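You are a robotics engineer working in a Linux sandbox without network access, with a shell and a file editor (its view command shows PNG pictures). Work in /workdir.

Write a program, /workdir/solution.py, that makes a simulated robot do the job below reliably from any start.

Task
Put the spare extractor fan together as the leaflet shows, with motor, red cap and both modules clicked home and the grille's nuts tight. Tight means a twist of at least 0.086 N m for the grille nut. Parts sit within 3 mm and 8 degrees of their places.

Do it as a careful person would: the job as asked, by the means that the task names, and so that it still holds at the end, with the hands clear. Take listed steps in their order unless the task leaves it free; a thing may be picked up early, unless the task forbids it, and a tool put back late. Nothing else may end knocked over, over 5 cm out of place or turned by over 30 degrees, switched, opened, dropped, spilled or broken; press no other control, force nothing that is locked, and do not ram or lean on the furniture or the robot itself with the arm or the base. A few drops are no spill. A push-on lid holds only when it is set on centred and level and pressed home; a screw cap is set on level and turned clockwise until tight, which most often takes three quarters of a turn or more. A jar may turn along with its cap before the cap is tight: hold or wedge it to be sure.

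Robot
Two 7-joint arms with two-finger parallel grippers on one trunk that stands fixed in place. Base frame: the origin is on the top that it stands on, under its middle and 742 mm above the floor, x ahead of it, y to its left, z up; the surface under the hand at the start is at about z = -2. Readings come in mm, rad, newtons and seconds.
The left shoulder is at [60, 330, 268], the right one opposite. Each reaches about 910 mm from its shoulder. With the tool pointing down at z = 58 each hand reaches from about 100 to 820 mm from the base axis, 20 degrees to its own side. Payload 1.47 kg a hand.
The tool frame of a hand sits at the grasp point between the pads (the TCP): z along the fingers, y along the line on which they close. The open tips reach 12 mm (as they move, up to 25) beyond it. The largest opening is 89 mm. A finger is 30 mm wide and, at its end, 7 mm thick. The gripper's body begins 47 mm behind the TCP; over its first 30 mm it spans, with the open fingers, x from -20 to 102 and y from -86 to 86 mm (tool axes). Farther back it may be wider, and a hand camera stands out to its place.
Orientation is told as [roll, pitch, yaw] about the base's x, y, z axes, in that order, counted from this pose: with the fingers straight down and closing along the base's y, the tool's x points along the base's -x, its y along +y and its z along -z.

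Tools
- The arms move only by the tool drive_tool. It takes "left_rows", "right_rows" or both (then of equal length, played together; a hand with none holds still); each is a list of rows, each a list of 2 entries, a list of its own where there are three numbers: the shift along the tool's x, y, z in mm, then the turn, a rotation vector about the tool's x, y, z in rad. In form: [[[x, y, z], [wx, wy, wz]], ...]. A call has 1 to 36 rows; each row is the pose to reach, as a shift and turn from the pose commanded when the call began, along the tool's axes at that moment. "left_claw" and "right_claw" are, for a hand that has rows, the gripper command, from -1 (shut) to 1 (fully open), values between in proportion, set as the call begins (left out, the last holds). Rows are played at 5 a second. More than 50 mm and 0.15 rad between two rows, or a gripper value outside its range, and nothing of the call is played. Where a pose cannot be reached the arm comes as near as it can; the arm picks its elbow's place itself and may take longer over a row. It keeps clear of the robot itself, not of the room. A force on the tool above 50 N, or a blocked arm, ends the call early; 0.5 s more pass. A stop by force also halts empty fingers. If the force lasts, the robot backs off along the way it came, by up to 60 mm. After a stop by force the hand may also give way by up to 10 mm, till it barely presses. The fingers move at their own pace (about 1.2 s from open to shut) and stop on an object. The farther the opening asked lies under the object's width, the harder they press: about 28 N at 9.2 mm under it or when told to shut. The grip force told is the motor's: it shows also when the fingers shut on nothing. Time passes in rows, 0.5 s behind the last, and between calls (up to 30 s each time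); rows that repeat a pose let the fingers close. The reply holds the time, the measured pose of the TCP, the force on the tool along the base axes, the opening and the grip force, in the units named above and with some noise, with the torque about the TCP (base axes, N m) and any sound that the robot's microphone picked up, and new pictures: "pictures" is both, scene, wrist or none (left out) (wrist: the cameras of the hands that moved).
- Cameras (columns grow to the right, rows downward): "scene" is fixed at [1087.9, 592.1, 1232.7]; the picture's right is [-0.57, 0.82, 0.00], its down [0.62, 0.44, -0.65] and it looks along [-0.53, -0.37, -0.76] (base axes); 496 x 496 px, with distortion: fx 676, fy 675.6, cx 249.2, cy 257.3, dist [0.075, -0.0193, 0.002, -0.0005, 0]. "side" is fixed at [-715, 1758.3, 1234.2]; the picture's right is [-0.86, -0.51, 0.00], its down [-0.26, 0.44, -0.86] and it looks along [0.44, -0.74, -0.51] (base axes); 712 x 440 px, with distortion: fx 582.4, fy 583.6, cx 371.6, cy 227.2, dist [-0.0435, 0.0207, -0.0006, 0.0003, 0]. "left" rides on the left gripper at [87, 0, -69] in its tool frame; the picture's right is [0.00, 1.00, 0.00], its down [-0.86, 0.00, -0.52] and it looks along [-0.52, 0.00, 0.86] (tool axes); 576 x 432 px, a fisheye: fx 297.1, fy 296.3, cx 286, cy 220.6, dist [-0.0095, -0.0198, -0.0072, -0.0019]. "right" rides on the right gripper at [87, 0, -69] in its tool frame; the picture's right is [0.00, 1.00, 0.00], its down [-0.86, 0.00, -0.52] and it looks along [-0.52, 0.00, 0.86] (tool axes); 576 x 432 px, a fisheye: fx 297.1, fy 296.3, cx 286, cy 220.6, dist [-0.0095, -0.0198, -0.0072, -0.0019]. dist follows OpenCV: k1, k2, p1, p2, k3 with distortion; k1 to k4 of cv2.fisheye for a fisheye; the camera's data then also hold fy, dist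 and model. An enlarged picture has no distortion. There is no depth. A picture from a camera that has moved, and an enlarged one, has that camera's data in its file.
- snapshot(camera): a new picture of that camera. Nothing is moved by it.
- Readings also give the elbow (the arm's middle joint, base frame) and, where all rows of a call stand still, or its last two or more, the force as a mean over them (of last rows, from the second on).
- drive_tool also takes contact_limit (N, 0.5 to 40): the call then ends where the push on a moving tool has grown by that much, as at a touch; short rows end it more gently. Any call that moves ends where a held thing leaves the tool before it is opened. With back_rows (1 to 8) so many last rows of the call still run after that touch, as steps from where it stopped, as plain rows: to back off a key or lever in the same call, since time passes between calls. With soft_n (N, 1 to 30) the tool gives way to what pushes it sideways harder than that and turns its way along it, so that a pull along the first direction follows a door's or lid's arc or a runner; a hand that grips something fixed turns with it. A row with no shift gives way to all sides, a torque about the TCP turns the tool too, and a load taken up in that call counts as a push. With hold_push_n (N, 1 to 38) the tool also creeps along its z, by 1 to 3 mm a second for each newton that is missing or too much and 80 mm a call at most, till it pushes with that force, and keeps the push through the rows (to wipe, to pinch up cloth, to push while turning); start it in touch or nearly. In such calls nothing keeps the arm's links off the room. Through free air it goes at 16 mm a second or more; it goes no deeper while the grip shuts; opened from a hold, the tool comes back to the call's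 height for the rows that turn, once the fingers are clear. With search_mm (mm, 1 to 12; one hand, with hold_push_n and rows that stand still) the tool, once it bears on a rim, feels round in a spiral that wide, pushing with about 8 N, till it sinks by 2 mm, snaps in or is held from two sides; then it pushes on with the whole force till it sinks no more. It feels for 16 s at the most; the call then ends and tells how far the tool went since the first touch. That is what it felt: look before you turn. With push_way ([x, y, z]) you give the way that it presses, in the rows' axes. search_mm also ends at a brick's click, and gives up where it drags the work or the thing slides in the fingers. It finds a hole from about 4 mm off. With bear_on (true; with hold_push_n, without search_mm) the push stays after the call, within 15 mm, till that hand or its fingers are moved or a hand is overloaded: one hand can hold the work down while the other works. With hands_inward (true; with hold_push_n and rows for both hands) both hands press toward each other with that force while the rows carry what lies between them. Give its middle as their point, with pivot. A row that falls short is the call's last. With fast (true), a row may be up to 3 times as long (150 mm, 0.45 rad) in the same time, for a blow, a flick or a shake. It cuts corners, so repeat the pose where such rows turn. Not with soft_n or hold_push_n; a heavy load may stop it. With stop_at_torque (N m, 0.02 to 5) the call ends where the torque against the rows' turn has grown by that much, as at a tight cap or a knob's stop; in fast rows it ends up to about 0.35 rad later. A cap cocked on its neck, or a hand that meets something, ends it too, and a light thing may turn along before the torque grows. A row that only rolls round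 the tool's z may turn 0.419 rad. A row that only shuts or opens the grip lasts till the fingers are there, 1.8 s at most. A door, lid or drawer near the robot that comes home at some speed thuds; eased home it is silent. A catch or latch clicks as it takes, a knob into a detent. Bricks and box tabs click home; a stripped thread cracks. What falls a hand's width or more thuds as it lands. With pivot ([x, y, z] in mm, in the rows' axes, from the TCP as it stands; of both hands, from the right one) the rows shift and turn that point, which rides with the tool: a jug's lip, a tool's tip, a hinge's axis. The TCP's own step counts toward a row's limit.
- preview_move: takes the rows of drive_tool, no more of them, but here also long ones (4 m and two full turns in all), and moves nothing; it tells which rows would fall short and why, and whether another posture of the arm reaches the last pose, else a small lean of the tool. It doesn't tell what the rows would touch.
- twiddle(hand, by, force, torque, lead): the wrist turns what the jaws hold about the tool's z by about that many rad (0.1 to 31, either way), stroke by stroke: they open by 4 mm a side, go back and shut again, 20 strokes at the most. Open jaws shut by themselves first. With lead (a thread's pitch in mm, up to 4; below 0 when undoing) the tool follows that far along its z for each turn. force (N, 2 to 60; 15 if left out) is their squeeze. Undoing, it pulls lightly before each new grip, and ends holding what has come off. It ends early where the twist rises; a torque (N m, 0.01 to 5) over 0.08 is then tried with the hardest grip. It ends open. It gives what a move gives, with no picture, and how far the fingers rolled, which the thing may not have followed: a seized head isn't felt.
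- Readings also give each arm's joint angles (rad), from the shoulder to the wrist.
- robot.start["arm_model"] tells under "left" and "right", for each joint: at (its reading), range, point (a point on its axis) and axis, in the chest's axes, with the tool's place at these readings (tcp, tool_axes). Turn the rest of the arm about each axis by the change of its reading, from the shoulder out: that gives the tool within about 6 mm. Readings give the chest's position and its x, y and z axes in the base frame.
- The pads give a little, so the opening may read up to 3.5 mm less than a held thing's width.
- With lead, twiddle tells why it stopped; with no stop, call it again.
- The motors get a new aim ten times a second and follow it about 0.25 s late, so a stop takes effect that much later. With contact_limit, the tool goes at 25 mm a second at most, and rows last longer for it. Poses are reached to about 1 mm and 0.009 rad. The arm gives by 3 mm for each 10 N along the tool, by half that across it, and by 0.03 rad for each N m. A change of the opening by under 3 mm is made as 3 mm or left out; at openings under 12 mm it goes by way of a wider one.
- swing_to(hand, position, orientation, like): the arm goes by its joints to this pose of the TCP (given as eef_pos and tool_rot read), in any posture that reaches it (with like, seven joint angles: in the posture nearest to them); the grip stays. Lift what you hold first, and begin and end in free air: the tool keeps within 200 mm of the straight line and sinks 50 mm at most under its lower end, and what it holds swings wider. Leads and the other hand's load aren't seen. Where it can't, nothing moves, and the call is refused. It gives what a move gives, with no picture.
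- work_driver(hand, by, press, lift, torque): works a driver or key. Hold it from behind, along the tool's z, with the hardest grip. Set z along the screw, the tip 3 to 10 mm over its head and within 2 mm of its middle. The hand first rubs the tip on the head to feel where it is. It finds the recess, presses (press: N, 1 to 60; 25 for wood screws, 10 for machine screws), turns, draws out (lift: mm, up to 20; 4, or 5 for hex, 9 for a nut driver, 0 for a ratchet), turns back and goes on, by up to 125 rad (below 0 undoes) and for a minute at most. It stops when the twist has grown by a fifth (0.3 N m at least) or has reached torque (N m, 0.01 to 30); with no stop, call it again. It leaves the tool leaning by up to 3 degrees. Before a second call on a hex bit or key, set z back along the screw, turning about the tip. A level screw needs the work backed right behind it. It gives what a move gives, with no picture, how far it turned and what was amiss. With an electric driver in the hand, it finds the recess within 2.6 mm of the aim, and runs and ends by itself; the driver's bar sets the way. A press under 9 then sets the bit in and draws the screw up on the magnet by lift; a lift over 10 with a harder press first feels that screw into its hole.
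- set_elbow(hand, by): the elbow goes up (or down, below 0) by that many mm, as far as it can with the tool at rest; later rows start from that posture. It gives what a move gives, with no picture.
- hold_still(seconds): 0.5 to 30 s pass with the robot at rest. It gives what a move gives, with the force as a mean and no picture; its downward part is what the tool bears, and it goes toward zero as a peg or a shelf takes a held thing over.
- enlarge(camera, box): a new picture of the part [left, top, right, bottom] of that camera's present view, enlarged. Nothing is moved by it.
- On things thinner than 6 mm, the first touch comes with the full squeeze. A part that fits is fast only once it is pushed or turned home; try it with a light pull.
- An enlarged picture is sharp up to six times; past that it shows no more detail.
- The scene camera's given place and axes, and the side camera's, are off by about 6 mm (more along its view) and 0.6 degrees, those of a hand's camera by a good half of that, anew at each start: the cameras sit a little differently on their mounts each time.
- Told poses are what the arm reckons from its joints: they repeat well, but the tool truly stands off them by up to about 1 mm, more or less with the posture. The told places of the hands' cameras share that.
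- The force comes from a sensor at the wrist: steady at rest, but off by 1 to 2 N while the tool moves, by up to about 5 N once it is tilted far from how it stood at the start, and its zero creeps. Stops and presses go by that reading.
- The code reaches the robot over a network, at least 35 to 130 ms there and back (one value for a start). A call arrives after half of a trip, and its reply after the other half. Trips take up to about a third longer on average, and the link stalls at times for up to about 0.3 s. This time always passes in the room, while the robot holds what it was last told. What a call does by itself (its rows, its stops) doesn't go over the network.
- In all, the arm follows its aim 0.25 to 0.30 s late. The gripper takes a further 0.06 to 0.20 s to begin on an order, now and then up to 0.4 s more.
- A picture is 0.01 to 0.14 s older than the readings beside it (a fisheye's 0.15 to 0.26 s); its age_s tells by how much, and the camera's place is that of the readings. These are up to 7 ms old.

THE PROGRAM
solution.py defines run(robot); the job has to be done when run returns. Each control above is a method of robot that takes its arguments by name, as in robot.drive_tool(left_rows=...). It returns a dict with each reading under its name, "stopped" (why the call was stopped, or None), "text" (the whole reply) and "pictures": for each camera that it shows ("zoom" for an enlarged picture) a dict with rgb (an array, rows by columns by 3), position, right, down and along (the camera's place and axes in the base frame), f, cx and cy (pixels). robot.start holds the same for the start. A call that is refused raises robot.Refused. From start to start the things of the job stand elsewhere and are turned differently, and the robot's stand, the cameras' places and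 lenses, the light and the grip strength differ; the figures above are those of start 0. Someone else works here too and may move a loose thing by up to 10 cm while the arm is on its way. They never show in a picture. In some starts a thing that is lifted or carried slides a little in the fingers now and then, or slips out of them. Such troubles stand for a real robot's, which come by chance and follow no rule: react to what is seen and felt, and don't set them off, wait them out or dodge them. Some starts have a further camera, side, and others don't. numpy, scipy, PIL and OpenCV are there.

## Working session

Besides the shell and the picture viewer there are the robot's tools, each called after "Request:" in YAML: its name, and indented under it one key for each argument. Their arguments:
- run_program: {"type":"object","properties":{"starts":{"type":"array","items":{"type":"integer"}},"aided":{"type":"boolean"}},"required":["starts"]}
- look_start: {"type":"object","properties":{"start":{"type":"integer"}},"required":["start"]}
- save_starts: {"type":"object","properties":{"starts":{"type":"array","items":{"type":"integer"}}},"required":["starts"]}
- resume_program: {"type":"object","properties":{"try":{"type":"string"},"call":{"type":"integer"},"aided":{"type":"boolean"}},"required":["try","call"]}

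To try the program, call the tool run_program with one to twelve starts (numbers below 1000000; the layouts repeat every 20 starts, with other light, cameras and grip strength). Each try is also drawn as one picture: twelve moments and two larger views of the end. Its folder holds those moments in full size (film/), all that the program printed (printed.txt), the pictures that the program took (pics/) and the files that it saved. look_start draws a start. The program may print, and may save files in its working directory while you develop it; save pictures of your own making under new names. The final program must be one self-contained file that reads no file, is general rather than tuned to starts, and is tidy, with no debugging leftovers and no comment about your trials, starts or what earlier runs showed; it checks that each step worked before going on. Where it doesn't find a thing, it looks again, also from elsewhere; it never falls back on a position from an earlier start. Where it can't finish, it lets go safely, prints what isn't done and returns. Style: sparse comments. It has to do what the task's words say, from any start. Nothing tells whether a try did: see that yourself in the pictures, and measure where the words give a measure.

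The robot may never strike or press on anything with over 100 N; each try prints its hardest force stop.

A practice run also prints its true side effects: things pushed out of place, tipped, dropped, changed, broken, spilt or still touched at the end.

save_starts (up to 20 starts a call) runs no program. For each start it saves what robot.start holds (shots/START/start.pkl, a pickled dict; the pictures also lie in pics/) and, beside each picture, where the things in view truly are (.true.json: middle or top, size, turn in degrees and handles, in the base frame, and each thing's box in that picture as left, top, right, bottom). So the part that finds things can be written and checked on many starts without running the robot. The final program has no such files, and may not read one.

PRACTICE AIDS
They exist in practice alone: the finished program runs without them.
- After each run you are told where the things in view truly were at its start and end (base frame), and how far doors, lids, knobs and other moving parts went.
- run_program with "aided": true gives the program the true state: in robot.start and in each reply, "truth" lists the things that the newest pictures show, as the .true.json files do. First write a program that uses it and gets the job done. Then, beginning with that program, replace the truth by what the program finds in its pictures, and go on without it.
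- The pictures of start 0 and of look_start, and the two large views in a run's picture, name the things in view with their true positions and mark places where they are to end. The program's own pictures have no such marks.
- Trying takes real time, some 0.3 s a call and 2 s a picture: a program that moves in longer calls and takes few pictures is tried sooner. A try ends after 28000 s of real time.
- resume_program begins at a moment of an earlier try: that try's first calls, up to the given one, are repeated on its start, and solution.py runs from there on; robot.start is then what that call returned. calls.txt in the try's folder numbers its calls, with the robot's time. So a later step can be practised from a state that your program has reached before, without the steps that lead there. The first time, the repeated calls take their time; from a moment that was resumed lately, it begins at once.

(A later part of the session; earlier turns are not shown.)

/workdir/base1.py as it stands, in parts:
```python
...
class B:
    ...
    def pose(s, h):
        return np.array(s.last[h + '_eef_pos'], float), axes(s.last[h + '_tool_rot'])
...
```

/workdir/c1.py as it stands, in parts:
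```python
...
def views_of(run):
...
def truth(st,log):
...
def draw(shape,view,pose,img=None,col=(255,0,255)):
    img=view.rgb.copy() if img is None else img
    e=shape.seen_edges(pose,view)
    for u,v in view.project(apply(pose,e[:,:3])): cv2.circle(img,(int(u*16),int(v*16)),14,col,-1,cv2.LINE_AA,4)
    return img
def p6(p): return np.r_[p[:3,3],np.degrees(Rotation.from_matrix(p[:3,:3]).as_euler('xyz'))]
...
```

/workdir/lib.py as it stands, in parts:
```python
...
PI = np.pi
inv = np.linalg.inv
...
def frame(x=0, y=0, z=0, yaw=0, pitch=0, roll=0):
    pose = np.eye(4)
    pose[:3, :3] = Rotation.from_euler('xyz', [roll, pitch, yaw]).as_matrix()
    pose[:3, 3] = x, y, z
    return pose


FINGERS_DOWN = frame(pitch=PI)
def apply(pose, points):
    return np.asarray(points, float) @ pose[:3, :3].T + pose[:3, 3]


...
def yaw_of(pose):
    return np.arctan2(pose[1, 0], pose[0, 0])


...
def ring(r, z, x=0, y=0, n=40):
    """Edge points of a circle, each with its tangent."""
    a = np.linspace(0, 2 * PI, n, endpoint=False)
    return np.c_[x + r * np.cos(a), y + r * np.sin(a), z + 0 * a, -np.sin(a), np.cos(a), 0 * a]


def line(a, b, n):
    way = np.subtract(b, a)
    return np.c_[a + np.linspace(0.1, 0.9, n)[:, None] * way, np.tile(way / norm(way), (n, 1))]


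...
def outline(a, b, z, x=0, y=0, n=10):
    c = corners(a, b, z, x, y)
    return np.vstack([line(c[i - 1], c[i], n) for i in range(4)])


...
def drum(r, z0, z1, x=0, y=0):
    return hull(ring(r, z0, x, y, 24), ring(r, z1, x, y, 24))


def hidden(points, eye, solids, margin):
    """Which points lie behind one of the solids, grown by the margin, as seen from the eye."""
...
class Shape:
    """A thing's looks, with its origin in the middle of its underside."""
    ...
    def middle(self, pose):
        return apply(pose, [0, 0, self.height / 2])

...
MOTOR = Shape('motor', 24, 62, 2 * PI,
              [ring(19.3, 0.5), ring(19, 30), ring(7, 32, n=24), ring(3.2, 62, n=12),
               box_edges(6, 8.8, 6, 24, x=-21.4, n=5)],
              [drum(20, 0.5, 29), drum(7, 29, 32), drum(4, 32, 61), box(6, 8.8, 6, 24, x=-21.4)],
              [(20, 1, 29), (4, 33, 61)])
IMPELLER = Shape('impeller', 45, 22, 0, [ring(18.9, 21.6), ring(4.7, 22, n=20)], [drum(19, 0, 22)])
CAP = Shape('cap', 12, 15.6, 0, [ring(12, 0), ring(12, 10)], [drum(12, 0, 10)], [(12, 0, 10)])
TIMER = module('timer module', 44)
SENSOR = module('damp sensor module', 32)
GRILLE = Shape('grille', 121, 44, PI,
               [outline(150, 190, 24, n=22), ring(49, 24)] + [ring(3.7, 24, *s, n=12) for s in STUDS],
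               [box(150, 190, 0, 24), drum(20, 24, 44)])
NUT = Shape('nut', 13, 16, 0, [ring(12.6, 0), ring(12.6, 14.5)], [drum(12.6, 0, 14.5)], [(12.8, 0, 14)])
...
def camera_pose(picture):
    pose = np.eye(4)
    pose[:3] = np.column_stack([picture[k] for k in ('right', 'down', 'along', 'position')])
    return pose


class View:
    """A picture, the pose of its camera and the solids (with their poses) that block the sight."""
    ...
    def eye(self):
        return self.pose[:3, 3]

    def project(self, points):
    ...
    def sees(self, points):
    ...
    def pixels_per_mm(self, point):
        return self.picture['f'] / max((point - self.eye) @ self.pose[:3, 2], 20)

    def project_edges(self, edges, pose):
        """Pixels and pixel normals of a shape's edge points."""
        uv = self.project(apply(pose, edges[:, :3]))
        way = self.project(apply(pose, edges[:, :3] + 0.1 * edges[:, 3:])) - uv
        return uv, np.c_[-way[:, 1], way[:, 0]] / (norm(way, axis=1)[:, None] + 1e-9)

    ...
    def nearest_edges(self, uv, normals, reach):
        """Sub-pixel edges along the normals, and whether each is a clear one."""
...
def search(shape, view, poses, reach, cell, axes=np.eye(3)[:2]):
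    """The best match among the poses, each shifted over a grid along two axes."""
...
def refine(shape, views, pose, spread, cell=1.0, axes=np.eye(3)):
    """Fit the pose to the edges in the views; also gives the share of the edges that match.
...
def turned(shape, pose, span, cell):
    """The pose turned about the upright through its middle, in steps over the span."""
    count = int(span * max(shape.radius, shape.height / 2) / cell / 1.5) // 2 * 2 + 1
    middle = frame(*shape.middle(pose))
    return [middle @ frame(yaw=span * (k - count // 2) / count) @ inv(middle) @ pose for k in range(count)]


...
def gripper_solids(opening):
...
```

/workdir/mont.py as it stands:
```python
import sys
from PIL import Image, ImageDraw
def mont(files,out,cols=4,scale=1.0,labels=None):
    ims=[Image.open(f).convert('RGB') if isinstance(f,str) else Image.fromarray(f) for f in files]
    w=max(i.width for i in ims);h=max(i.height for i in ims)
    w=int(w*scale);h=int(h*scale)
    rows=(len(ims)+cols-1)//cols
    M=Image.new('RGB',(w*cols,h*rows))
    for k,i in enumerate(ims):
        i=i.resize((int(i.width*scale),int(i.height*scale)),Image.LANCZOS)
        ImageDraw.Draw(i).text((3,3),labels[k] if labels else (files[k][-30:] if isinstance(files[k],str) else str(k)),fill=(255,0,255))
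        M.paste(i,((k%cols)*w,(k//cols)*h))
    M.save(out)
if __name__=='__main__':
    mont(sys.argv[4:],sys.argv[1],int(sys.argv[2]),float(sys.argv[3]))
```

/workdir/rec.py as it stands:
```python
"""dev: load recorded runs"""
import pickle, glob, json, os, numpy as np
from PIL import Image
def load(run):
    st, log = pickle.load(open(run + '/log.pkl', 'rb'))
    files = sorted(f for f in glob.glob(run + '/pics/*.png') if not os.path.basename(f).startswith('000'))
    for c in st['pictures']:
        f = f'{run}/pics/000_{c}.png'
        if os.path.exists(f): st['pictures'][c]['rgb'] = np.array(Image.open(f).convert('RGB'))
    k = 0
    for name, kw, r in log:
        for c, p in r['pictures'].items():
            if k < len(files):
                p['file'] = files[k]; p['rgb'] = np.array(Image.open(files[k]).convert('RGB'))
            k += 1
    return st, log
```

```bash
cd /workdir && ls runs/007_start0 runs/005_start0 runs/003_start0 | head -120 | tr '\n' ' '; cat base1.py | head -80; python3 mont.py v/m.png 2 1.5 start0/pics/000_side.png start0/pics/000_scene.png
```

```text
runs/003_start0: calls.txt damp_sensor_module_a.pkl damp_sensor_module_a_z.pkl fan_grille_a.pkl fan_grille_a_z.pkl fan_grille_b.pkl fan_grille_b_z.pkl fan_impeller_a.pkl fan_impeller_a_z.pkl fan_motor_a.pkl fan_motor_a_z.pkl fan_motor_b.pkl fan_motor_b_z.pkl film film.png grille_nut_a.pkl grille_nut_a_z.pkl impeller_cap_a.pkl impeller_cap_a_z.pkl pics printed.txt solution.py spare_fan_housing_a.pkl spare_fan_housing_a_z.pkl spare_fan_housing_b.pkl spare_fan_housing_b_z.pkl spare_fan_housing_c.pkl spare_fan_housing_c_z.pkl spare_fan_housing_d.pkl spare_fan_housing_d_z.pkl spare_fan_housing_e.pkl spare_fan_housing_e_z.pkl spare_fan_housing_f.pkl spare_fan_housing_f_z.pkl spare_fan_housing_g.pkl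 spare_fan_housing_g_z.pkl spare_fan_housing_h.pkl spare_fan_housing_h_z.pkl timer_module_a.pkl timer_module_a_z.pkl  runs/005_start0: calls.txt damp_sensor_module_a.pkl damp_sensor_module_a_z.pkl fan_grille_a.pkl fan_grille_a_z.pkl fan_grille_b.pkl fan_grille_b_z.pkl fan_impeller_a.pkl fan_impeller_a_z.pkl fan_motor_b.pkl fan_motor_b_z.pkl film film.png grille_nut_a.pkl grille_nut_a_z.pkl grip-0.2.pkl grip-0.2_z.pkl grip-0.5.pkl grip-0.5_z.pkl grip-0.85.pkl grip-0.85_z.pkl grip-1.pkl grip-1_z.pkl grip0.2.pkl grip0.2_z.pkl grip1.pkl grip1_z.pkl impeller_cap_a.pkl impeller_cap_a_z.pkl own-0.2.pkl own-0.5.pkl own-0.85.pkl own-1.pkl own0.2.pkl own1.pkl pics printed.txt solution.py timer_module_a.pkl timer_module_a_z.pkl  runs/007_start0: calls.txt cap_above.pkl cap_abovew.pkl cap_done.pkl cap_held.pkl cap_in.pkl cap_pre.pkl film film.png imp_above.pkl imp_abovew.pkl imp_done.pkl imp_held.pkl imp_in.pkl imp_pre.pkl motor_above.pkl motor_abovew.pkl motor_done.pkl motor_held.pkl motor_in.pkl motor_pre.pkl pics printed.txt sensor_above.pkl sensor_abovew.pkl sensor_done.pkl sensor_held.pkl sensor_in.pkl sensor_pre.pkl solution.py timer_above.pkl timer_abovew.pkl timer_done.pkl timer_held.pkl timer_in.pkl import numpy as np, cv2, pickle
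from scipy.spatial.transform import Rotation as Rot

DOWN = np.diag([-1.0, 1.0, -1.0])

def axes(rpy):
    return Rot.from_euler('xyz', rpy).as_matrix() @ DOWN

class B:
    def __init__(s, robot):
        s.r = robot; s.last = robot.start; s.n = 0
    def upd(s, r):
        if 'left_eef_pos' in r: s.last = r
        return r
    def pose(s, h):
        return np.array(s.last[h + '_eef_pos'], float), axes(s.last[h + '_tool_rot'])
    def move(s, h, p, rpy, step=40, claw=None, hold=0, **kw):
        p0, R0 = s.pose(h)
        d = R0.T @ (np.array(p, float) - p0)
        w = Rot.from_matrix(R0.T @ axes(rpy)).as_rotvec()
        n = int(max(1, np.ceil(np.linalg.norm(d) / step), np.ceil(np.linalg.norm(w) / 0.14)))
        rows = [[(d * k / n).tolist(), (w * k / n).tolist()] for k in range(1, n + 1)]
        rows += [rows[-1]] * hold
        a = {h + '_rows': rows}
        if claw is not None: a[h + '_claw'] = claw
        r = s.upd(s.r.drive_tool(**a, **kw))
        print('move', h, np.round(p, 1), '->', r[h + '_eef_pos'], r[h + '_tool_rot'], 'F', r[h + '_wrist_force'], 'w', r[h + '_width'], r['stopped'], 't', r['time'], r[h+'_joint angles'])
        return r
    def save(s, name, r):
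        pickle.dump(r, open(name + '.pkl', 'wb'))
    def snap(s, cam, name):
        r = s.r.snapshot(camera=cam); s.save(name, r); return r
    def zoom(s, cam, box, name):
        r = s.r.enlarge(camera=cam, box=[int(b) for b in box]); s.save(name, r); return r

def project(pic, P):
    P = np.atleast_2d(np.array(P, float)) - pic['position']
    x, y, z = P @ pic['right'], P @ pic['down'], P @ pic['along']
    if pic.get('model') == 'fisheye':
        r = np.hypot(x, y) + 1e-9; th = np.arctan2(r, z); k = pic['dist']
        td = th * (1 + k[0] * th**2 + k[1] * th**4 + k[2] * th**6 + k[3] * th**8)
        a, b = x / r * td, y / r * td
    else:
        a, b = x / z, y / z
    return np.stack([pic['cx'] + pic['f'] * a, pic['cy'] + pic.get('fy', pic['f']) * b], 1)

KNOWN = ('time','left_','right_','chest')
class Hand:
    def __init__(s, robot, h, yaw=None):
        s.r, s.h = robot, h
        s.read(robot.start); s.p = s.pos.copy(); s.R = s.rot.copy(); s.n = 1
        s.yaw = robot.start[h + '_tool_rot'][2] if yaw is None else yaw; s.pitch = 0
    def read(s, r, tag=None):
        h = s.h
        s.last = r; s.pos = np.array(r[h + '_eef_pos']); s.rot = axes(r[h + '_tool_rot']); s.w = r[h + '_width']
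        s.F = np.array(r.get(h + '_mean force', r[h + '_wrist_force']))
        if tag:
            print(tag, 't', r['time'], s.pos, r[h + '_tool_rot'], 'F', s.F, 'T', r[h + '_wrist_torque'], 'w', s.w, r[h + '_grasp_force'], '|', r['stopped'], '|', [l for l in r['text'].split('\n') if not l.startswith(KNOWN)], [k for k in r if not k.startswith(KNOWN) and k not in ('text','stopped','pictures','truth')])
        return r
    def call(s, rows, width=None, tag=None, **kw):
        a = {s.h + '_rows': rows}
        if width is not None: a[s.h + '_claw'] = float(np.clip(width / 44.5 - 1, -1, 1))
        return s.read(s.r.drive_tool(**a, **kw), tag)
    def move(s, p, yaw=None, pitch=0, step=40, hold=0, free=True, **kw):
        p = np.array(p, float); yaw = s.yaw if yaw is None else yaw
        n = int(max(1, np.ceil(np.linalg.norm(p - s.p) / step), np.ceil(np.hypot(yaw - s.yaw, pitch - s.pitch) / 0.13)))
        rows = []
        for k in range(1, n + 1):
            R = axes([0, s.pitch + (pitch - s.pitch) * k / n, s.yaw + (yaw - s.yaw) * k / n])
            rows.append([(s.R.T @ (p - s.p) * k / n).tolist(), Rot.from_matrix(s.R.T @ R).as_rotvec().tolist()])
        r = s.call(rows + rows[-1:] * hold, **kw)
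        s.p, s.R, s.yaw, s.pitch = p, R, yaw, pitch
        if r['stopped']: s.sync()
        elif free:
            s.n += 1
            if np.linalg.norm(s.pos - s.p) > 1.5: print('  off by', s.pos - s.p)
            s.p = s.p + (s.pos - s.p) / s.n
            s.R = Rot.from_rotvec(Rot.from_matrix(s.rot @ s.R.T).as_rotvec() / s.n).as_matrix() @ s.R
        return r
    def sync(s):
```

View /workdir/v/m.png

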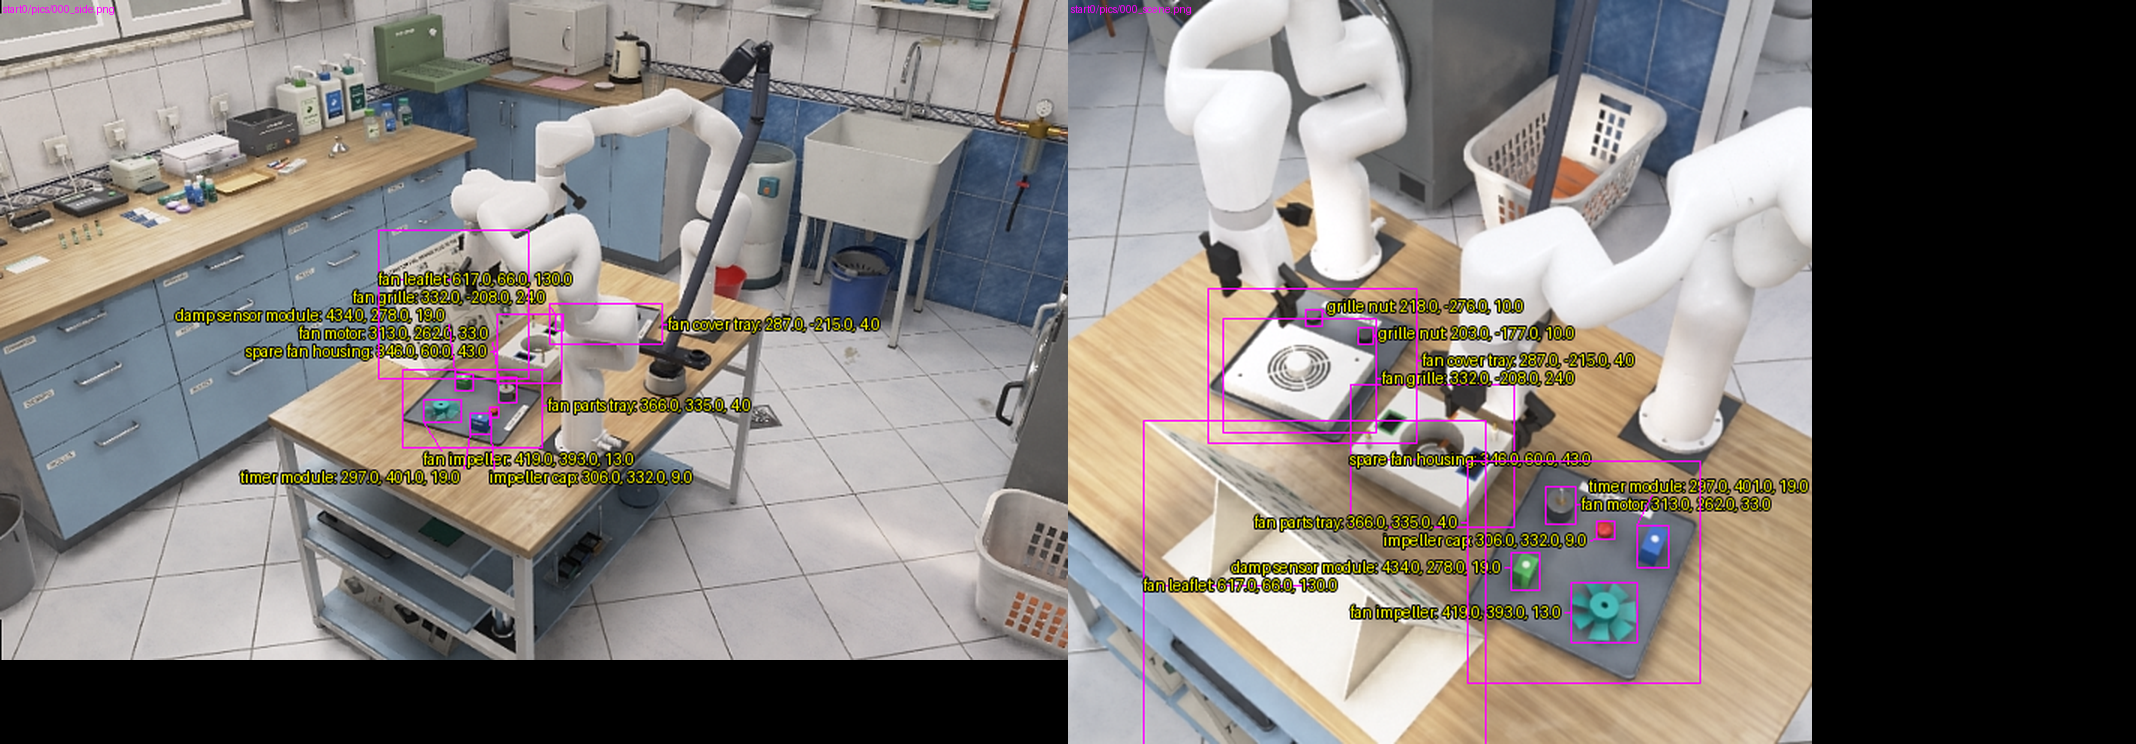

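```bash
cd /workdir && cat > c4.py <<'EOF'
from c1 import *
import pickle
cal=pickle.load(open('cal.pkl','rb'))
E,H=cal[0,'left']
def V(f,hand='left'):
    r=pickle.load(open(f,'rb')); rd=r['reading']; p=list(r['pictures'].values())[0]
    tool=frame(*rd[hand+'_eef_pos'],*rd[hand+'_tool_rot'][::-1])@FINGERS_DOWN
    v=View(p,camera_pose(p)@E,[(gripper_solids(rd[hand+'_width']),tool)]); v.tool=tool; return v
z=H[2,3]+4
P={'motor':(MOTOR,frame(314.8,262.4,z,0.13)),'imp':(IMPELLER,frame(419.1,391.7,z)),'cap':(CAP,frame(306,332.4,z)),'timer':(TIMER,frame(297,401.5,z,.13)),'sensor':(SENSOR,frame(433.6,277.1,z,.13))}
L=[]
for n,(S,p0) in P.items():
    v=V(f'runs/007_start0/{n}_pre.pkl')
    p=search(S,v,turned(S,frame(5,-4)@p0,S.period,1),12,1)
    p,sh=refine(S,[v],p,[3,3,.1,.001,.001,.1]); print(n,'pre',p6(p),sh); L.append(draw(S,v,p))
    q,sh=refine(S,[v],p,[30,30,30,.001,.001,.1]); print(n,'pre zfree',p6(q),sh)
    v=V(f'runs/007_start0/{n}_held.pkl'); ax=v.tool[:3,:3]
    p=search(S,v,[p],40,1,ax.T[[0,2]])
    p,sh=refine(S,[v],p,[30,1,30,.01,.1,.05],axes=ax); held=inv(v.tool)@p; print(n,'held',p6(FINGERS_DOWN@held),sh, v.tool[:3,3]); L.append(draw(S,v,p))
    for k in ('above','in'):
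        v=V(f'runs/007_start0/{n}_{k}.pkl'); ax=v.tool[:3,:3]
        p,sh=refine(S,[v],v.tool@held,[30,1,30,.01,.1,.05],axes=ax); print(n,k,p6(FINGERS_DOWN@inv(v.tool)@p),sh); L.append(draw(S,v,p))
mont(L,'v/m.png',4,0.72)
EOF
python3 c4.py
```

```text
motor pre [315.   262.41   0.73   0.     0.     7.14] 0.9172413793103448
motor pre zfree [315.09 262.42   0.58   0.01   0.     7.15] 0.9172413793103448
motor held [  0.09  -0.08 -41.74  -0.03   0.04  -0.41] 1.0 [315.  262.7  53.1]
motor above [ -0.15  -0.13 -41.47   0.09  -0.02  -0.38] 0.9285714285714286
motor in [  0.22  -0.25 -40.71   0.3   -0.09  -3.48] 0.8333333333333334
imp pre [419.4  391.75   0.75   0.    -0.    -0.02] 0.7924528301886793
imp pre zfree [419.41 391.42   1.36   0.    -0.    -0.02] 0.7735849056603774
imp held [  0.4   -0.67 -39.77  -2.21  -0.1  -89.92] 0.9166666666666666 [419.2 391.7  48.2]
imp above [  1.65  -0.56 -41.06  -1.45  -0.16 -89.88] 0.8611111111111112
imp in [ -0.3   -0.23 -37.     0.12  -0.15 -89.9 ] 0.8285714285714286
cap pre [306.34 332.46   0.75  -0.    -0.    -1.5 ] 0.9852941176470589
cap pre zfree [306.35 332.12   1.33  -0.    -0.    -1.5 ] 1.0
cap held [ -1.57  -0.32 -25.71  -0.99   0.08 -91.34] 0.8958333333333334 [306.3 332.6  38.3]
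cap above [ -2.75  -0.04 -24.73  -1.29   0.05 -91.33] 0.9111111111111111
cap in [ -2.31  -0.27 -25.    -0.83   0.03 -91.33] 0.9583333333333334
timer pre [297.09 401.51   0.77   0.01   0.     7.24] 0.97
timer pre zfree [297.13 401.27   1.17   0.02  -0.     7.23] 0.97
timer held [  0.3   -0.01 -46.42   0.62   0.21 -90.08] 0.8235294117647058 [297.9 401.3  57.9]
timer above [  0.09  -0.05 -46.59   0.4    0.18 -90.07] 1.0
timer in [  0.46  -0.05 -46.25   1.04   0.28 -90.15] 0.9411764705882353
sensor pre [433.96 278.53   0.75   0.01   0.     7.2 ] 1.0
sensor pre zfree [433.98 278.4    0.95   0.02   0.     7.18] 1.0
sensor held [  3.13  -0.19 -46.24   0.38  -0.01 -90.03] 0.9076923076923077 [433.7 277.6  56.8]
sensor above [  2.55  -0.21 -46.25   0.58   0.11 -90.2 ] 0.9692307692307692
sensor in [  2.26  -0.11 -45.97   0.32  -0.05 -90.48] 0.8615384615384616
```

View /workdir/v/m.png

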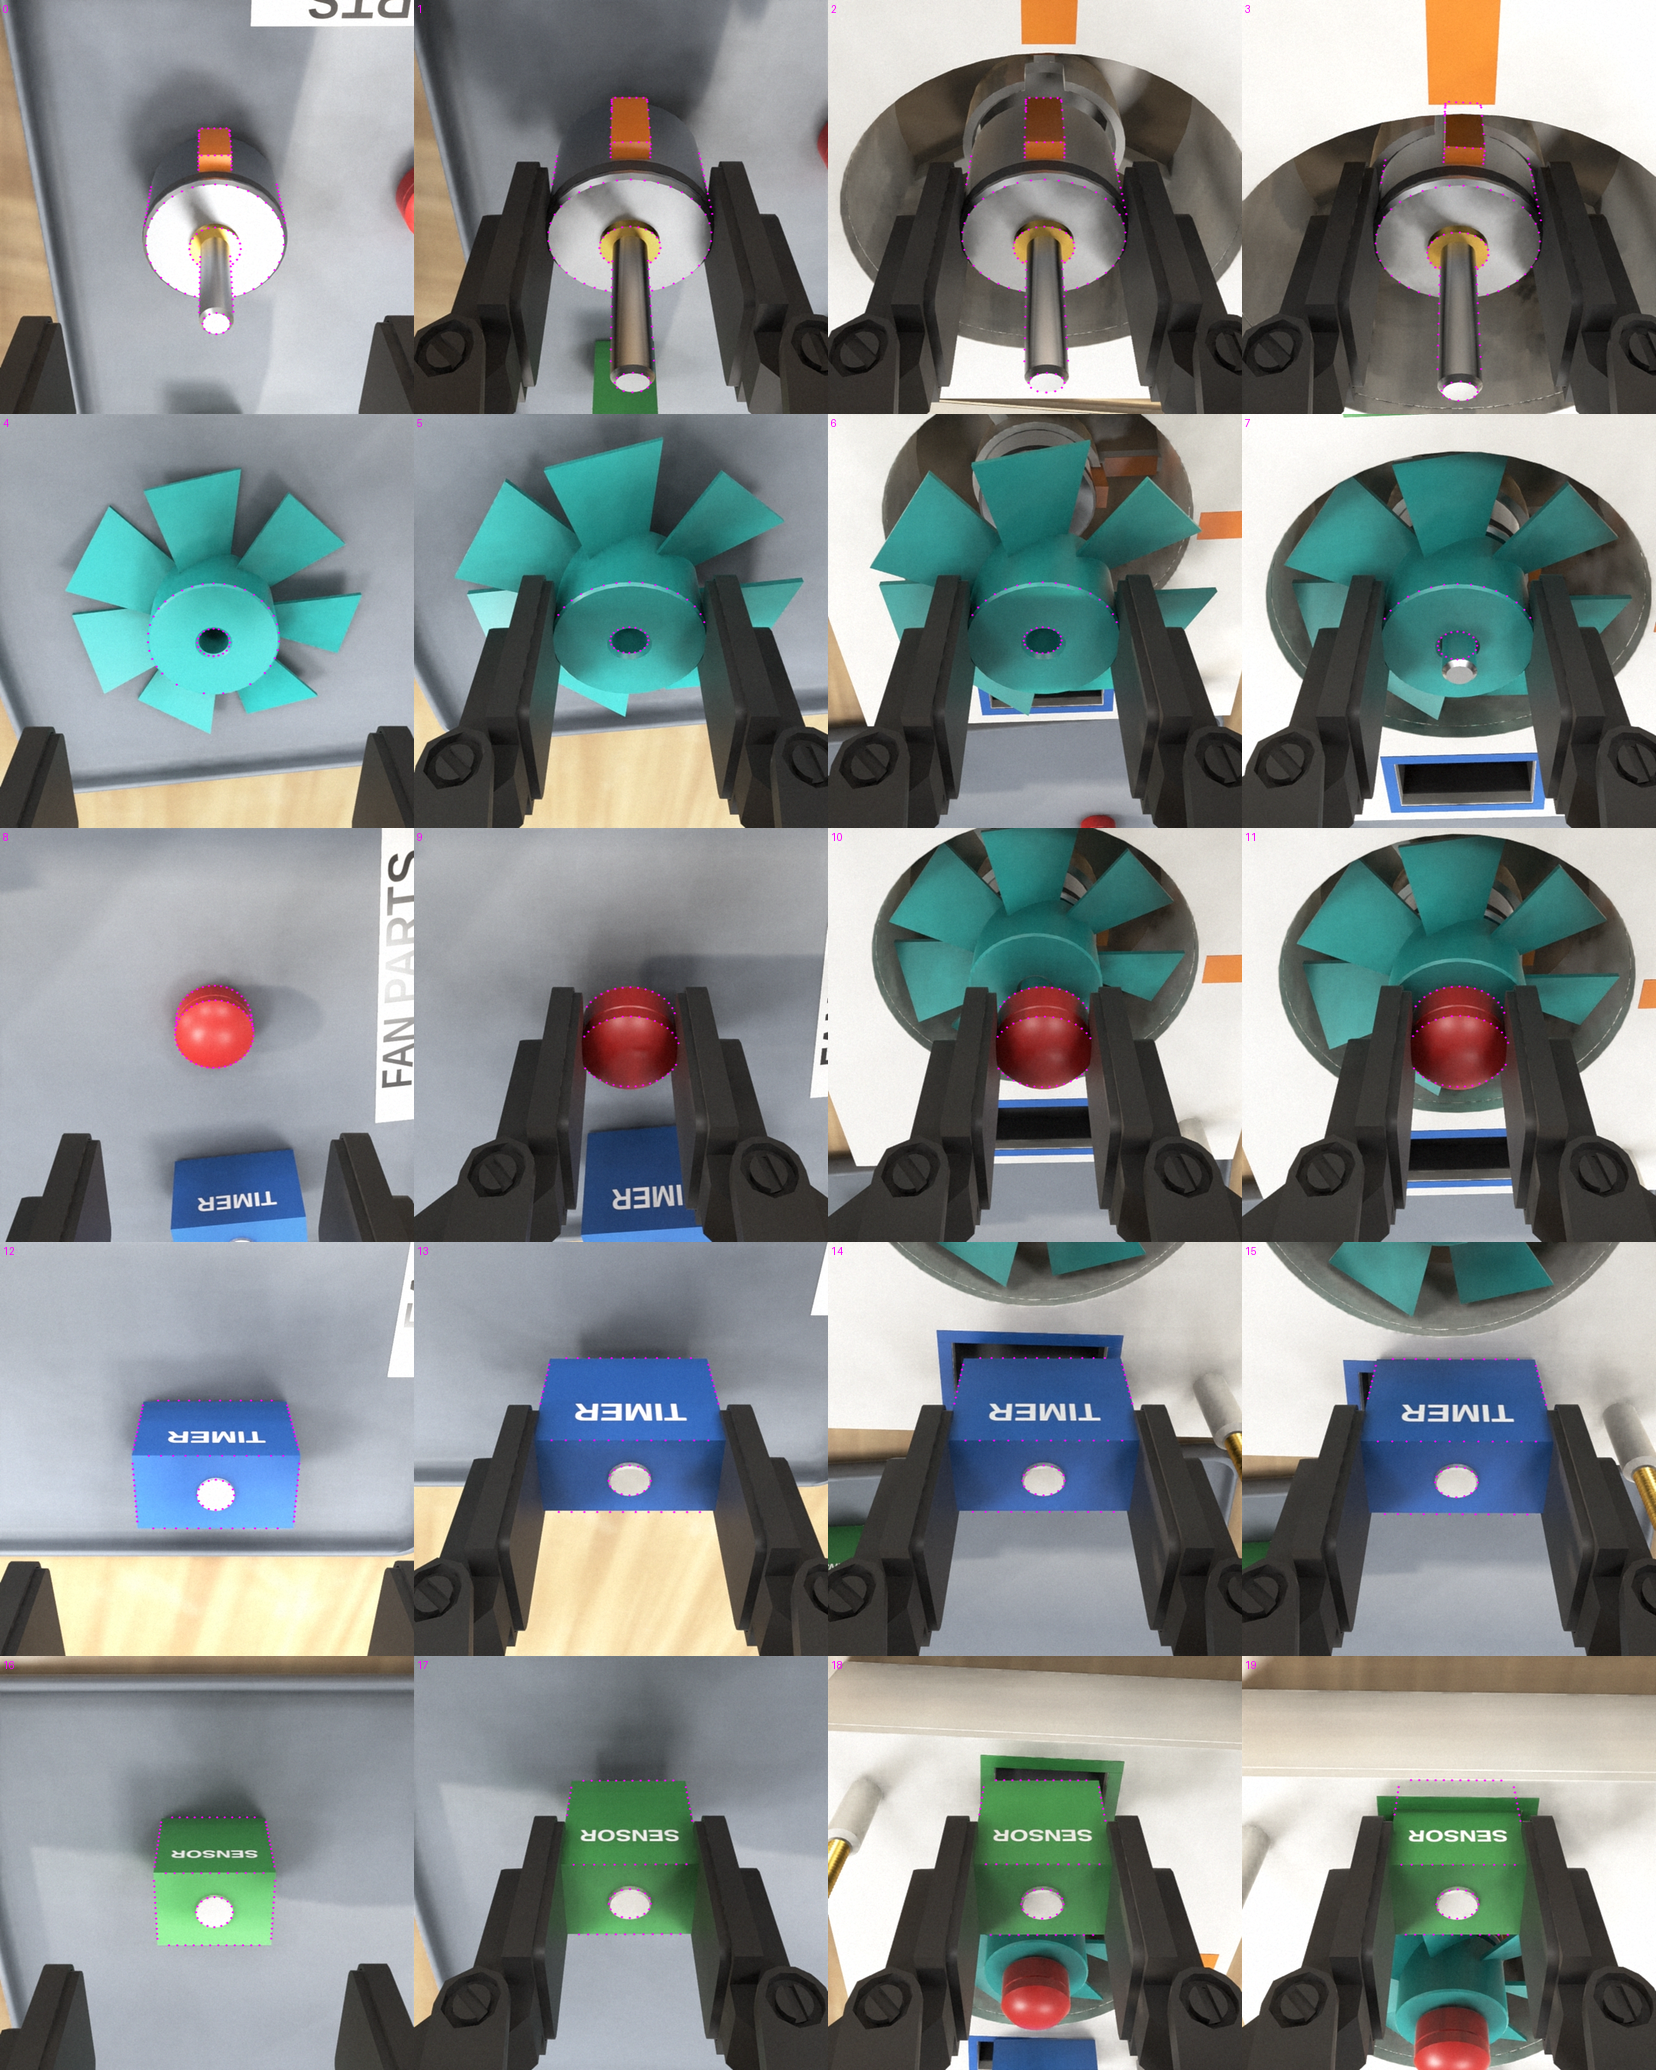

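```bash
cd /workdir && cat > fitdim.py <<'EOF'
from c1 import *
def fitdims(make, x0, items, prior, reaches=(2,1.5,1,0.6,0.5,0.4)):
    """make(x)->shape ; items: list of (view, posefn(x))"""
    x=np.array(x0,float)
    for reach in reaches:
        M=[]
        S=make(x); allE=np.vstack(S.edges)
        for v,pf in items:
            p=pf(x); eye=apply(inv(p),v.eye)
            vis=~hidden(allE[:,:3],eye,S.solids,-0.15)&v.sees(apply(p,allE[:,:3]))
            idx=np.flatnonzero(vis); uv,n=v.project_edges(allE[idx],p); d=v.pixels_per_mm(S.middle(p))
            f,c=v.nearest_edges(uv,n,max(2,reach*d)); M.append((v,pf,idx[c],f[c],n[c],d))
        def res(x):
            A=np.vstack(make(x).edges)[:,:3]
            return np.concatenate([((v.project(apply(pf(x),A[i]))-f)*n).sum(1)/d/0.2 for v,pf,i,f,n,d in M]+[(x-x0)/prior])
        s=least_squares(res,x,loss='cauchy',f_scale=max(1,reach*2),max_nfev=15); x=s.x
    print('median mm',np.median(abs(s.fun))*0.2, 'share',(abs(s.fun)<2).mean())
    return x
EOF
cat > c5.py <<'EOF'
from fitdim import *
import pickle
cal=pickle.load(open('cal.pkl','rb'))
E,H=cal[0,'left']
def V(f,hand='left'):
    r=pickle.load(open(f,'rb')); rd=r['reading']; p=list(r['pictures'].values())[0]
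    tool=frame(*rd[hand+'_eef_pos'],*rd[hand+'_tool_rot'][::-1])@FINGERS_DOWN
    v=View(p,camera_pose(p)@E,[(gripper_solids(rd[hand+'_width']),tool)]); v.tool=tool; return v
v0=V('runs/007_start0/imp_pre.pkl'); v1=V('runs/007_start0/imp_held.pkl')
r=pickle.load(open('runs/005_start0/fan_impeller_a_z.pkl','rb')); p=r['pictures']['zoom']; v2=View(p,camera_pose(p)@E)
P0=frame(419.4,391.7,0.75); P1=frame(419.2,391.7,48.2-37.6)
def back(v,P,uv,z):
    d=v.pose[:3,:3]@[(uv[0]-v.picture['cx'])/v.picture['f'],(uv[1]-v.picture['cy'])/v.picture['f'],1]
    q=v.eye+d*(P[2,3]+z-v.eye[2])/d[2]-P[:3,3]; return np.round([np.hypot(*q[:2]),np.degrees(np.arctan2(q[1],q[0]))],1)
k=1/0.72
for z in (0,3,6,9,12,15):
    print(z,'A',back(v0,P0,(241*k,(469-414)*k),z),back(v1,P1,((663-414)*k,(440-414)*k),z),'B',back(v0,P0,(145*k,(492-414)*k),z),back(v1,P1,((545-414)*k,(471-414)*k),z),
      'Ai',back(v0,P0,(232*k,(556-414)*k),z),back(v1,P1,((650-414)*k,(531-414)*k),z),'Bi',back(v0,P0,(176*k,(568-414)*k),z),back(v1,P1,((587-414)*k,(555-414)*k),z))
EOF
python3 c5.py
```

```text
0 A [  44.3 -100.3] [ 43.9 -99.8] B [ 41.9 -62.5] [ 40.9 -59.7] Ai [  18. -109.] [  18.2 -106. ] Bi [ 17.3 -49.4] [ 15.2 -40.1]
3 A [ 45.2 -99.9] [ 45.2 -99.1] B [ 42.7 -63.5] [ 42.1 -61.4] Ai [  19.3 -107.3] [  20.2 -103.8] Bi [ 18.3 -52.7] [ 16.6 -46.8]
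6 A [ 46.  -99.5] [ 46.5 -98.5] B [ 43.4 -64.5] [ 43.2 -63. ] Ai [  20.6 -105.8] [  22.2 -102. ] Bi [ 19.4 -55.7] [ 18.2 -52.4]
9 A [ 46.9 -99.1] [ 47.8 -98. ] B [ 44.2 -65.4] [ 44.4 -64.5] Ai [  21.8 -104.5] [  24.2 -100.5] Bi [ 20.5 -58.4] [ 20.  -57.1]
12 A [ 47.7 -98.7] [ 49.1 -97.4] B [ 45.  -66.3] [ 45.6 -66. ] Ai [  23.1 -103.3] [ 26.2 -99.2] Bi [ 21.7 -60.8] [ 21.8 -61. ]
15 A [ 48.5 -98.4] [ 50.4 -96.9] B [ 45.8 -67.2] [ 46.9 -67.4] Ai [  24.4 -102.2] [ 28.3 -98.1] Bi [ 22.9 -62.9] [ 23.8 -64.3]
```

```bash
cd /workdir && cat >> c5.py <<'EOF'
def make(x):
    R,w,w0,z0,sl,rh,zh,ri=x[:8]
    c=np.array([[18,-w0,z0-sl*w0],[R,-w,z0-sl*w],[R,w,z0+sl*w],[18,w0,z0+sl*w0]])
    ed=[line(*apply(frame(yaw=k*2*PI/7),c[i:i+2]),5) for k in range(7) for i in range(3)]
    return Shape('i',45,22,2*PI/7,ed+[ring(rh,zh),ring(ri,22,n=20)],[drum(18.9,0,21.5)])
x0=[43,13.2,8.5,6.7,0.33,18.9,21.6,4.7, 419.4,391.7,np.radians(-83), 419.2,391.7,10.6,np.radians(-83),419.4,391.7]
items=[(v0,lambda x:frame(x[8],x[9],0.75,x[10])),(v1,lambda x:frame(*x[11:15])),(v2,lambda x:frame(x[15],x[16],0.75,x[10]))]
x=fitdims(make,x0,items,np.array([2,2,2,2,.1,.3,.3,.3,2,2,.1,1,1,.5,.1,2,2]))
print(x)
mont([draw(make(x),v,pf(x)) for v,pf in items],'v/m.png',3,1)
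EOF
python3 c5.py | tail -3
```

```text
15 A [ 48.5 -98.4] [ 50.4 -96.9] B [ 45.8 -67.2] [ 46.9 -67.4] Ai [  24.4 -102.2] [ 28.3 -98.1] Bi [ 22.9 -62.9] [ 23.8 -64.3]
median mm 0.07261183227592356 share 0.943069306930693
[ 42.77  13.21   8.18   6.9    0.34  18.88  22.36   4.21 419.39 391.29  -1.44 419.78 391.27  10.27  -1.45 418.79 390.9 ]
```

View /workdir/v/m.png

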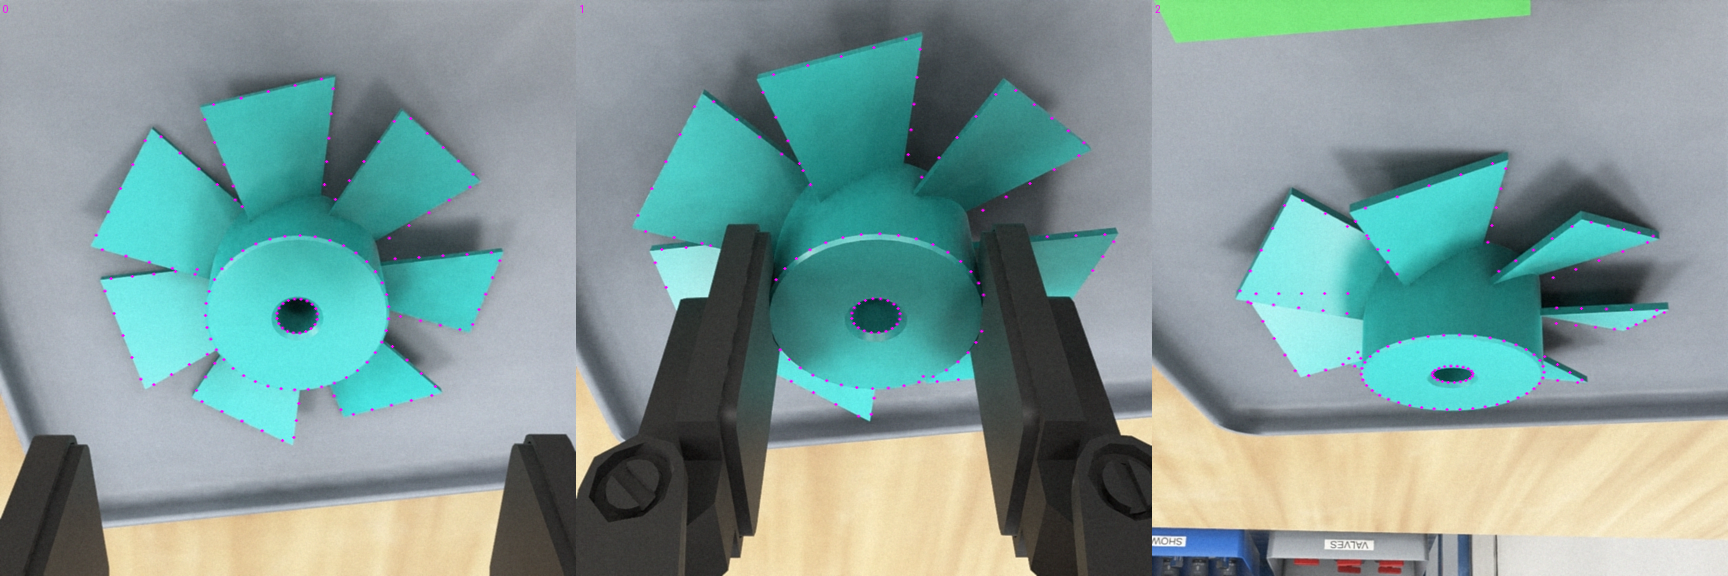

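```bash
cd /workdir && cat > c6.py <<'EOF'
from fitdim import *
import pickle
cal=pickle.load(open('cal.pkl','rb'))
E,H=cal[0,'right']; z=H[2,3]+4
def V(f):
    p=pickle.load(open(f,'rb'))['pictures']['zoom']; return View(p,camera_pose(p)@E)
G=[V(f'runs/{r}_start0/fan_grille_{k}_z.pkl') for r in('003','005') for k in 'ab']
N=[V(f'runs/{r}_start0/grille_nut_a_z.pkl') for r in('003','005')]
st,log,_=views_of('runs/008_start0'); T=truth(st,log)
L=[]
for S,vs,p0 in ((GRILLE,G,T['fan grille']),(NUT,N,T['grille nut'])):
    p0=p0.copy(); p0[2,3]=z
    for v in vs:
        p=search(S,v,turned(S,p0,0.05,1),6,1); p,sh=refine(S,[v],p,[3,3,.3,.001,.001,.1]); print(p6(p),sh); L.append(draw(S,v,p))
mont(L,'v/m.png',3,1.1)
EOF
python3 c6.py
```

```text
[ 337.03 -206.28    0.31   -0.      0.      8.92] 0.47333333333333333
[ 336.97 -202.19    0.28    0.      0.      7.83] 0.48484848484848486
[ 328.62 -212.14    0.4    -0.      0.01    8.86] 0.4315068493150685
[ 330.68 -214.36    0.39   -0.      0.      7.03] 0.3050847457627119
[ 203.47 -177.6     0.39    0.      0.      4.81] 0.7323943661971831
[ 203.28 -177.65    0.4     0.      0.     11.71] 0.7464788732394366
```

View /workdir/v/m.png

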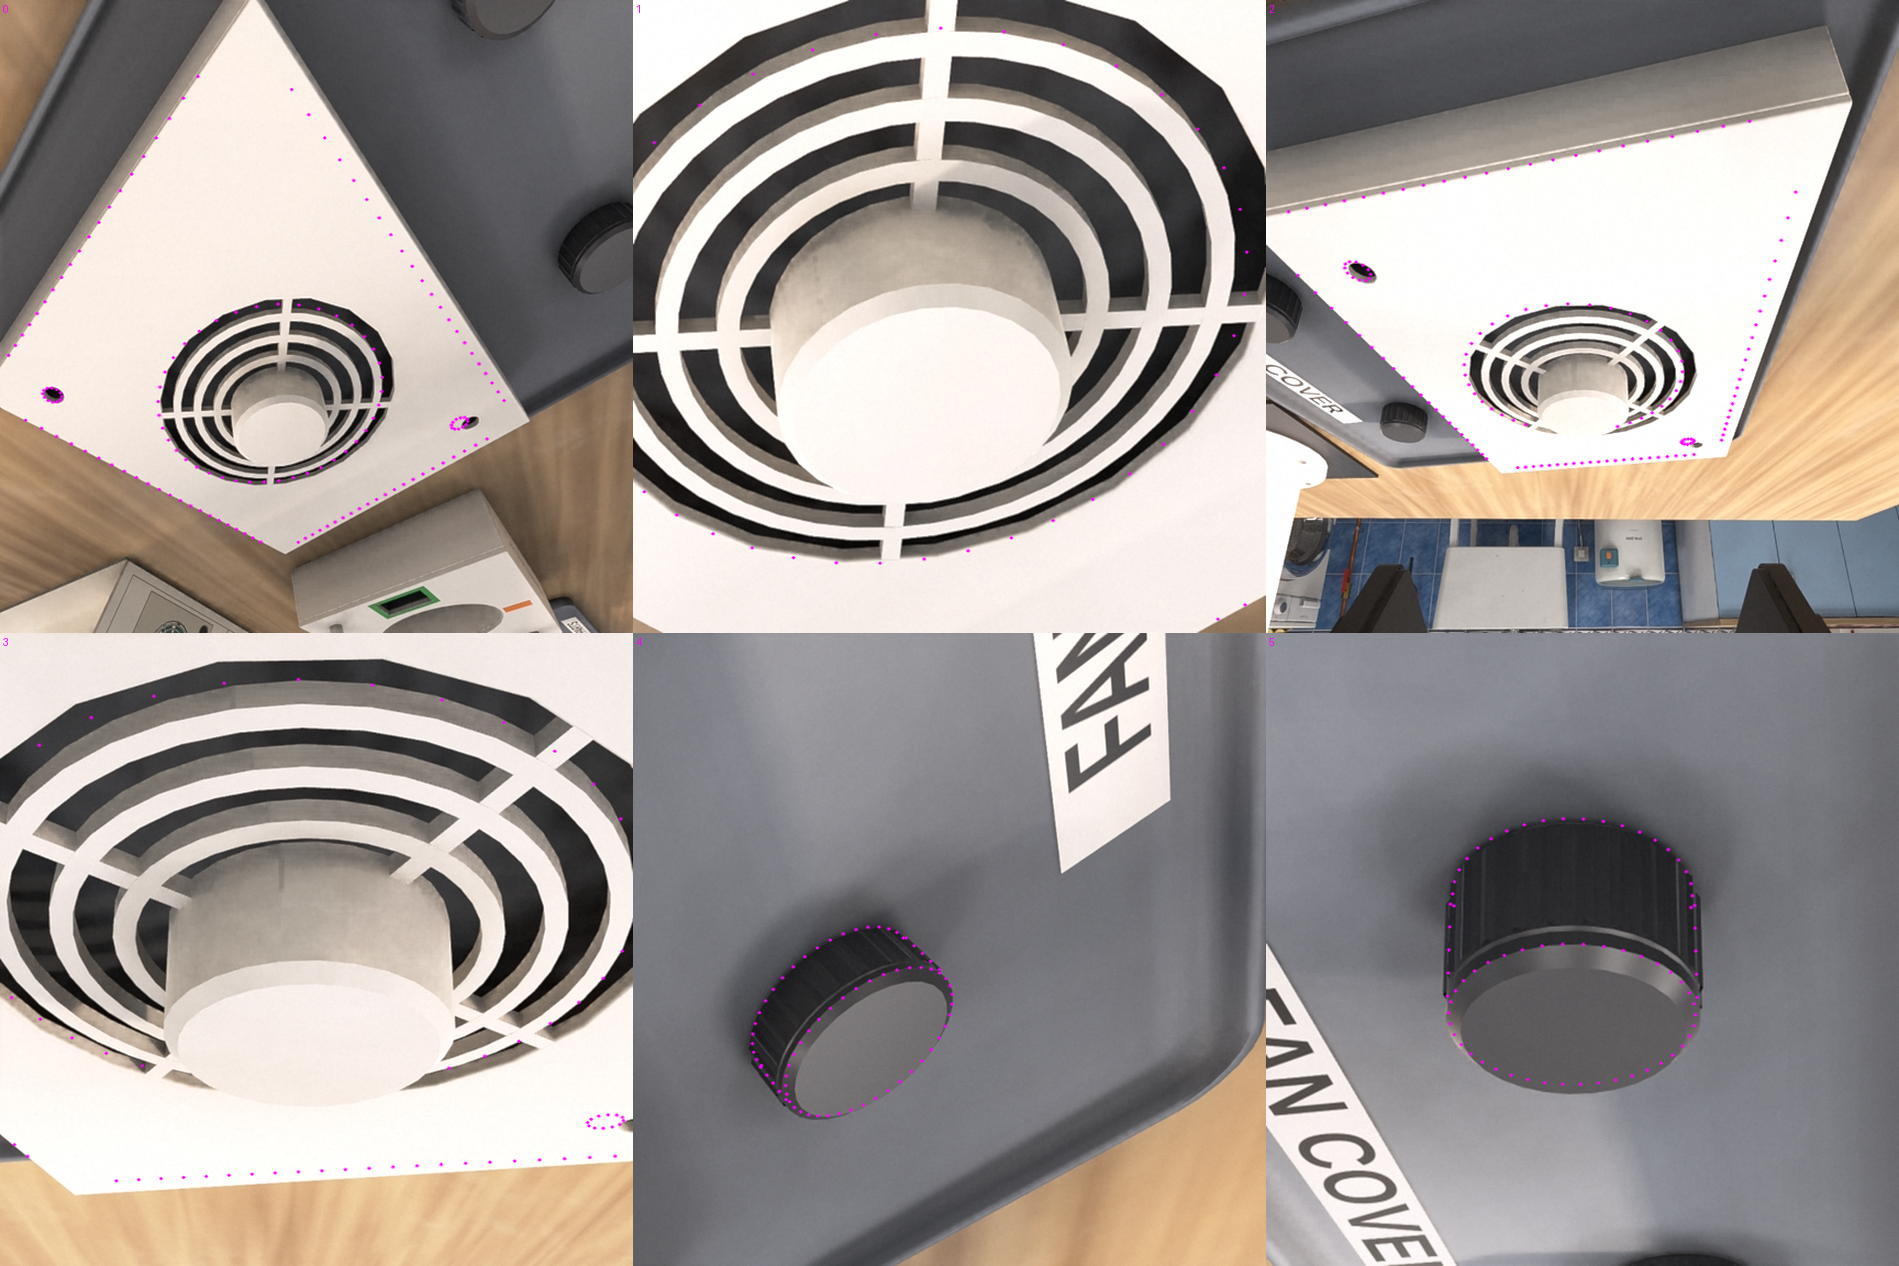

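```bash
cd /workdir && sed -i '/^L=\[\]/,$d' c6.py && cat >> c6.py <<'EOF'
p0=T['fan grille'].copy(); p0[2,3]=z
for v in (G[0],G[2]):
    p=search(GRILLE,v,[frame(z=dz)@q for dz in range(0,10) for q in turned(GRILLE,p0,0.05,1)],4,1); p,sh=refine(GRILLE,[v],p,[3,3,3,.001,.001,.1]); print(p6(p),sh)
def make(x):
    h,a,b,R,rh,hx,hy,r1,r2,r3,r4,rk,hk=x[:13]
    return Shape('g',121,44,PI,[outline(a,b,h,n=22),ring(R,h),ring(rh,h,-hx,hy,12),ring(rh,h,hx,-hy,12)]+[ring(r,h) for r in(r1,r2,r3,r4)]+[ring(rk,hk)],[drum(17,h,42)])
x0=[24+p[2,3]-z,150,190,49,3.7,55,74,44,41,35,32,16,44,*p[:2,3],yaw_of(p)]
items=[(v,lambda x:frame(x[13],x[14],z,x[15])) for v in G]
x=fitdims(make,x0,items,np.array([2]*15+[.1])); print(x)
L=[draw(make(x),v,pf(x)) for v,pf in items]
def make(x): return Shape('n',13,16,0,[ring(x[0],x[1]),ring(x[2],x[3]),ring(x[4],x[5])],[drum(12.5,0.1,14.3),drum(11,10,15.8)])
items=[(v,lambda x:frame(x[6],x[7],z)) for v in N]
x=fitdims(make,[12.6,0,12.6,14.5,11.3,16,203.4,-177.6],items,np.array([1.]*8),(1,.6,.5,.4)); print(x)
L+=[draw(make(x),v,pf(x)) for v,pf in items]
mont(L,'v/m.png',3,0.9)
EOF
python3 c6.py
```

```text
[ 332.85 -207.78    4.6    -0.04   -0.02    8.9 ] 0.9
[ 332.61 -208.71    4.86    0.01    0.02    8.83] 0.896551724137931
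median mm 0.10465279905118346 share 0.9240631163708086
[  28.91  149.55  189.35   49.37    3.6    54.83   73.58   44.46   41.16   35.98   32.69   17.97   44.97  332.63 -208.18    0.15]
median mm 0.0999807087576472 share 0.9463414634146341
[  12.91    0.53   12.95   14.87   11.47   16.42  203.73 -177.58]
```

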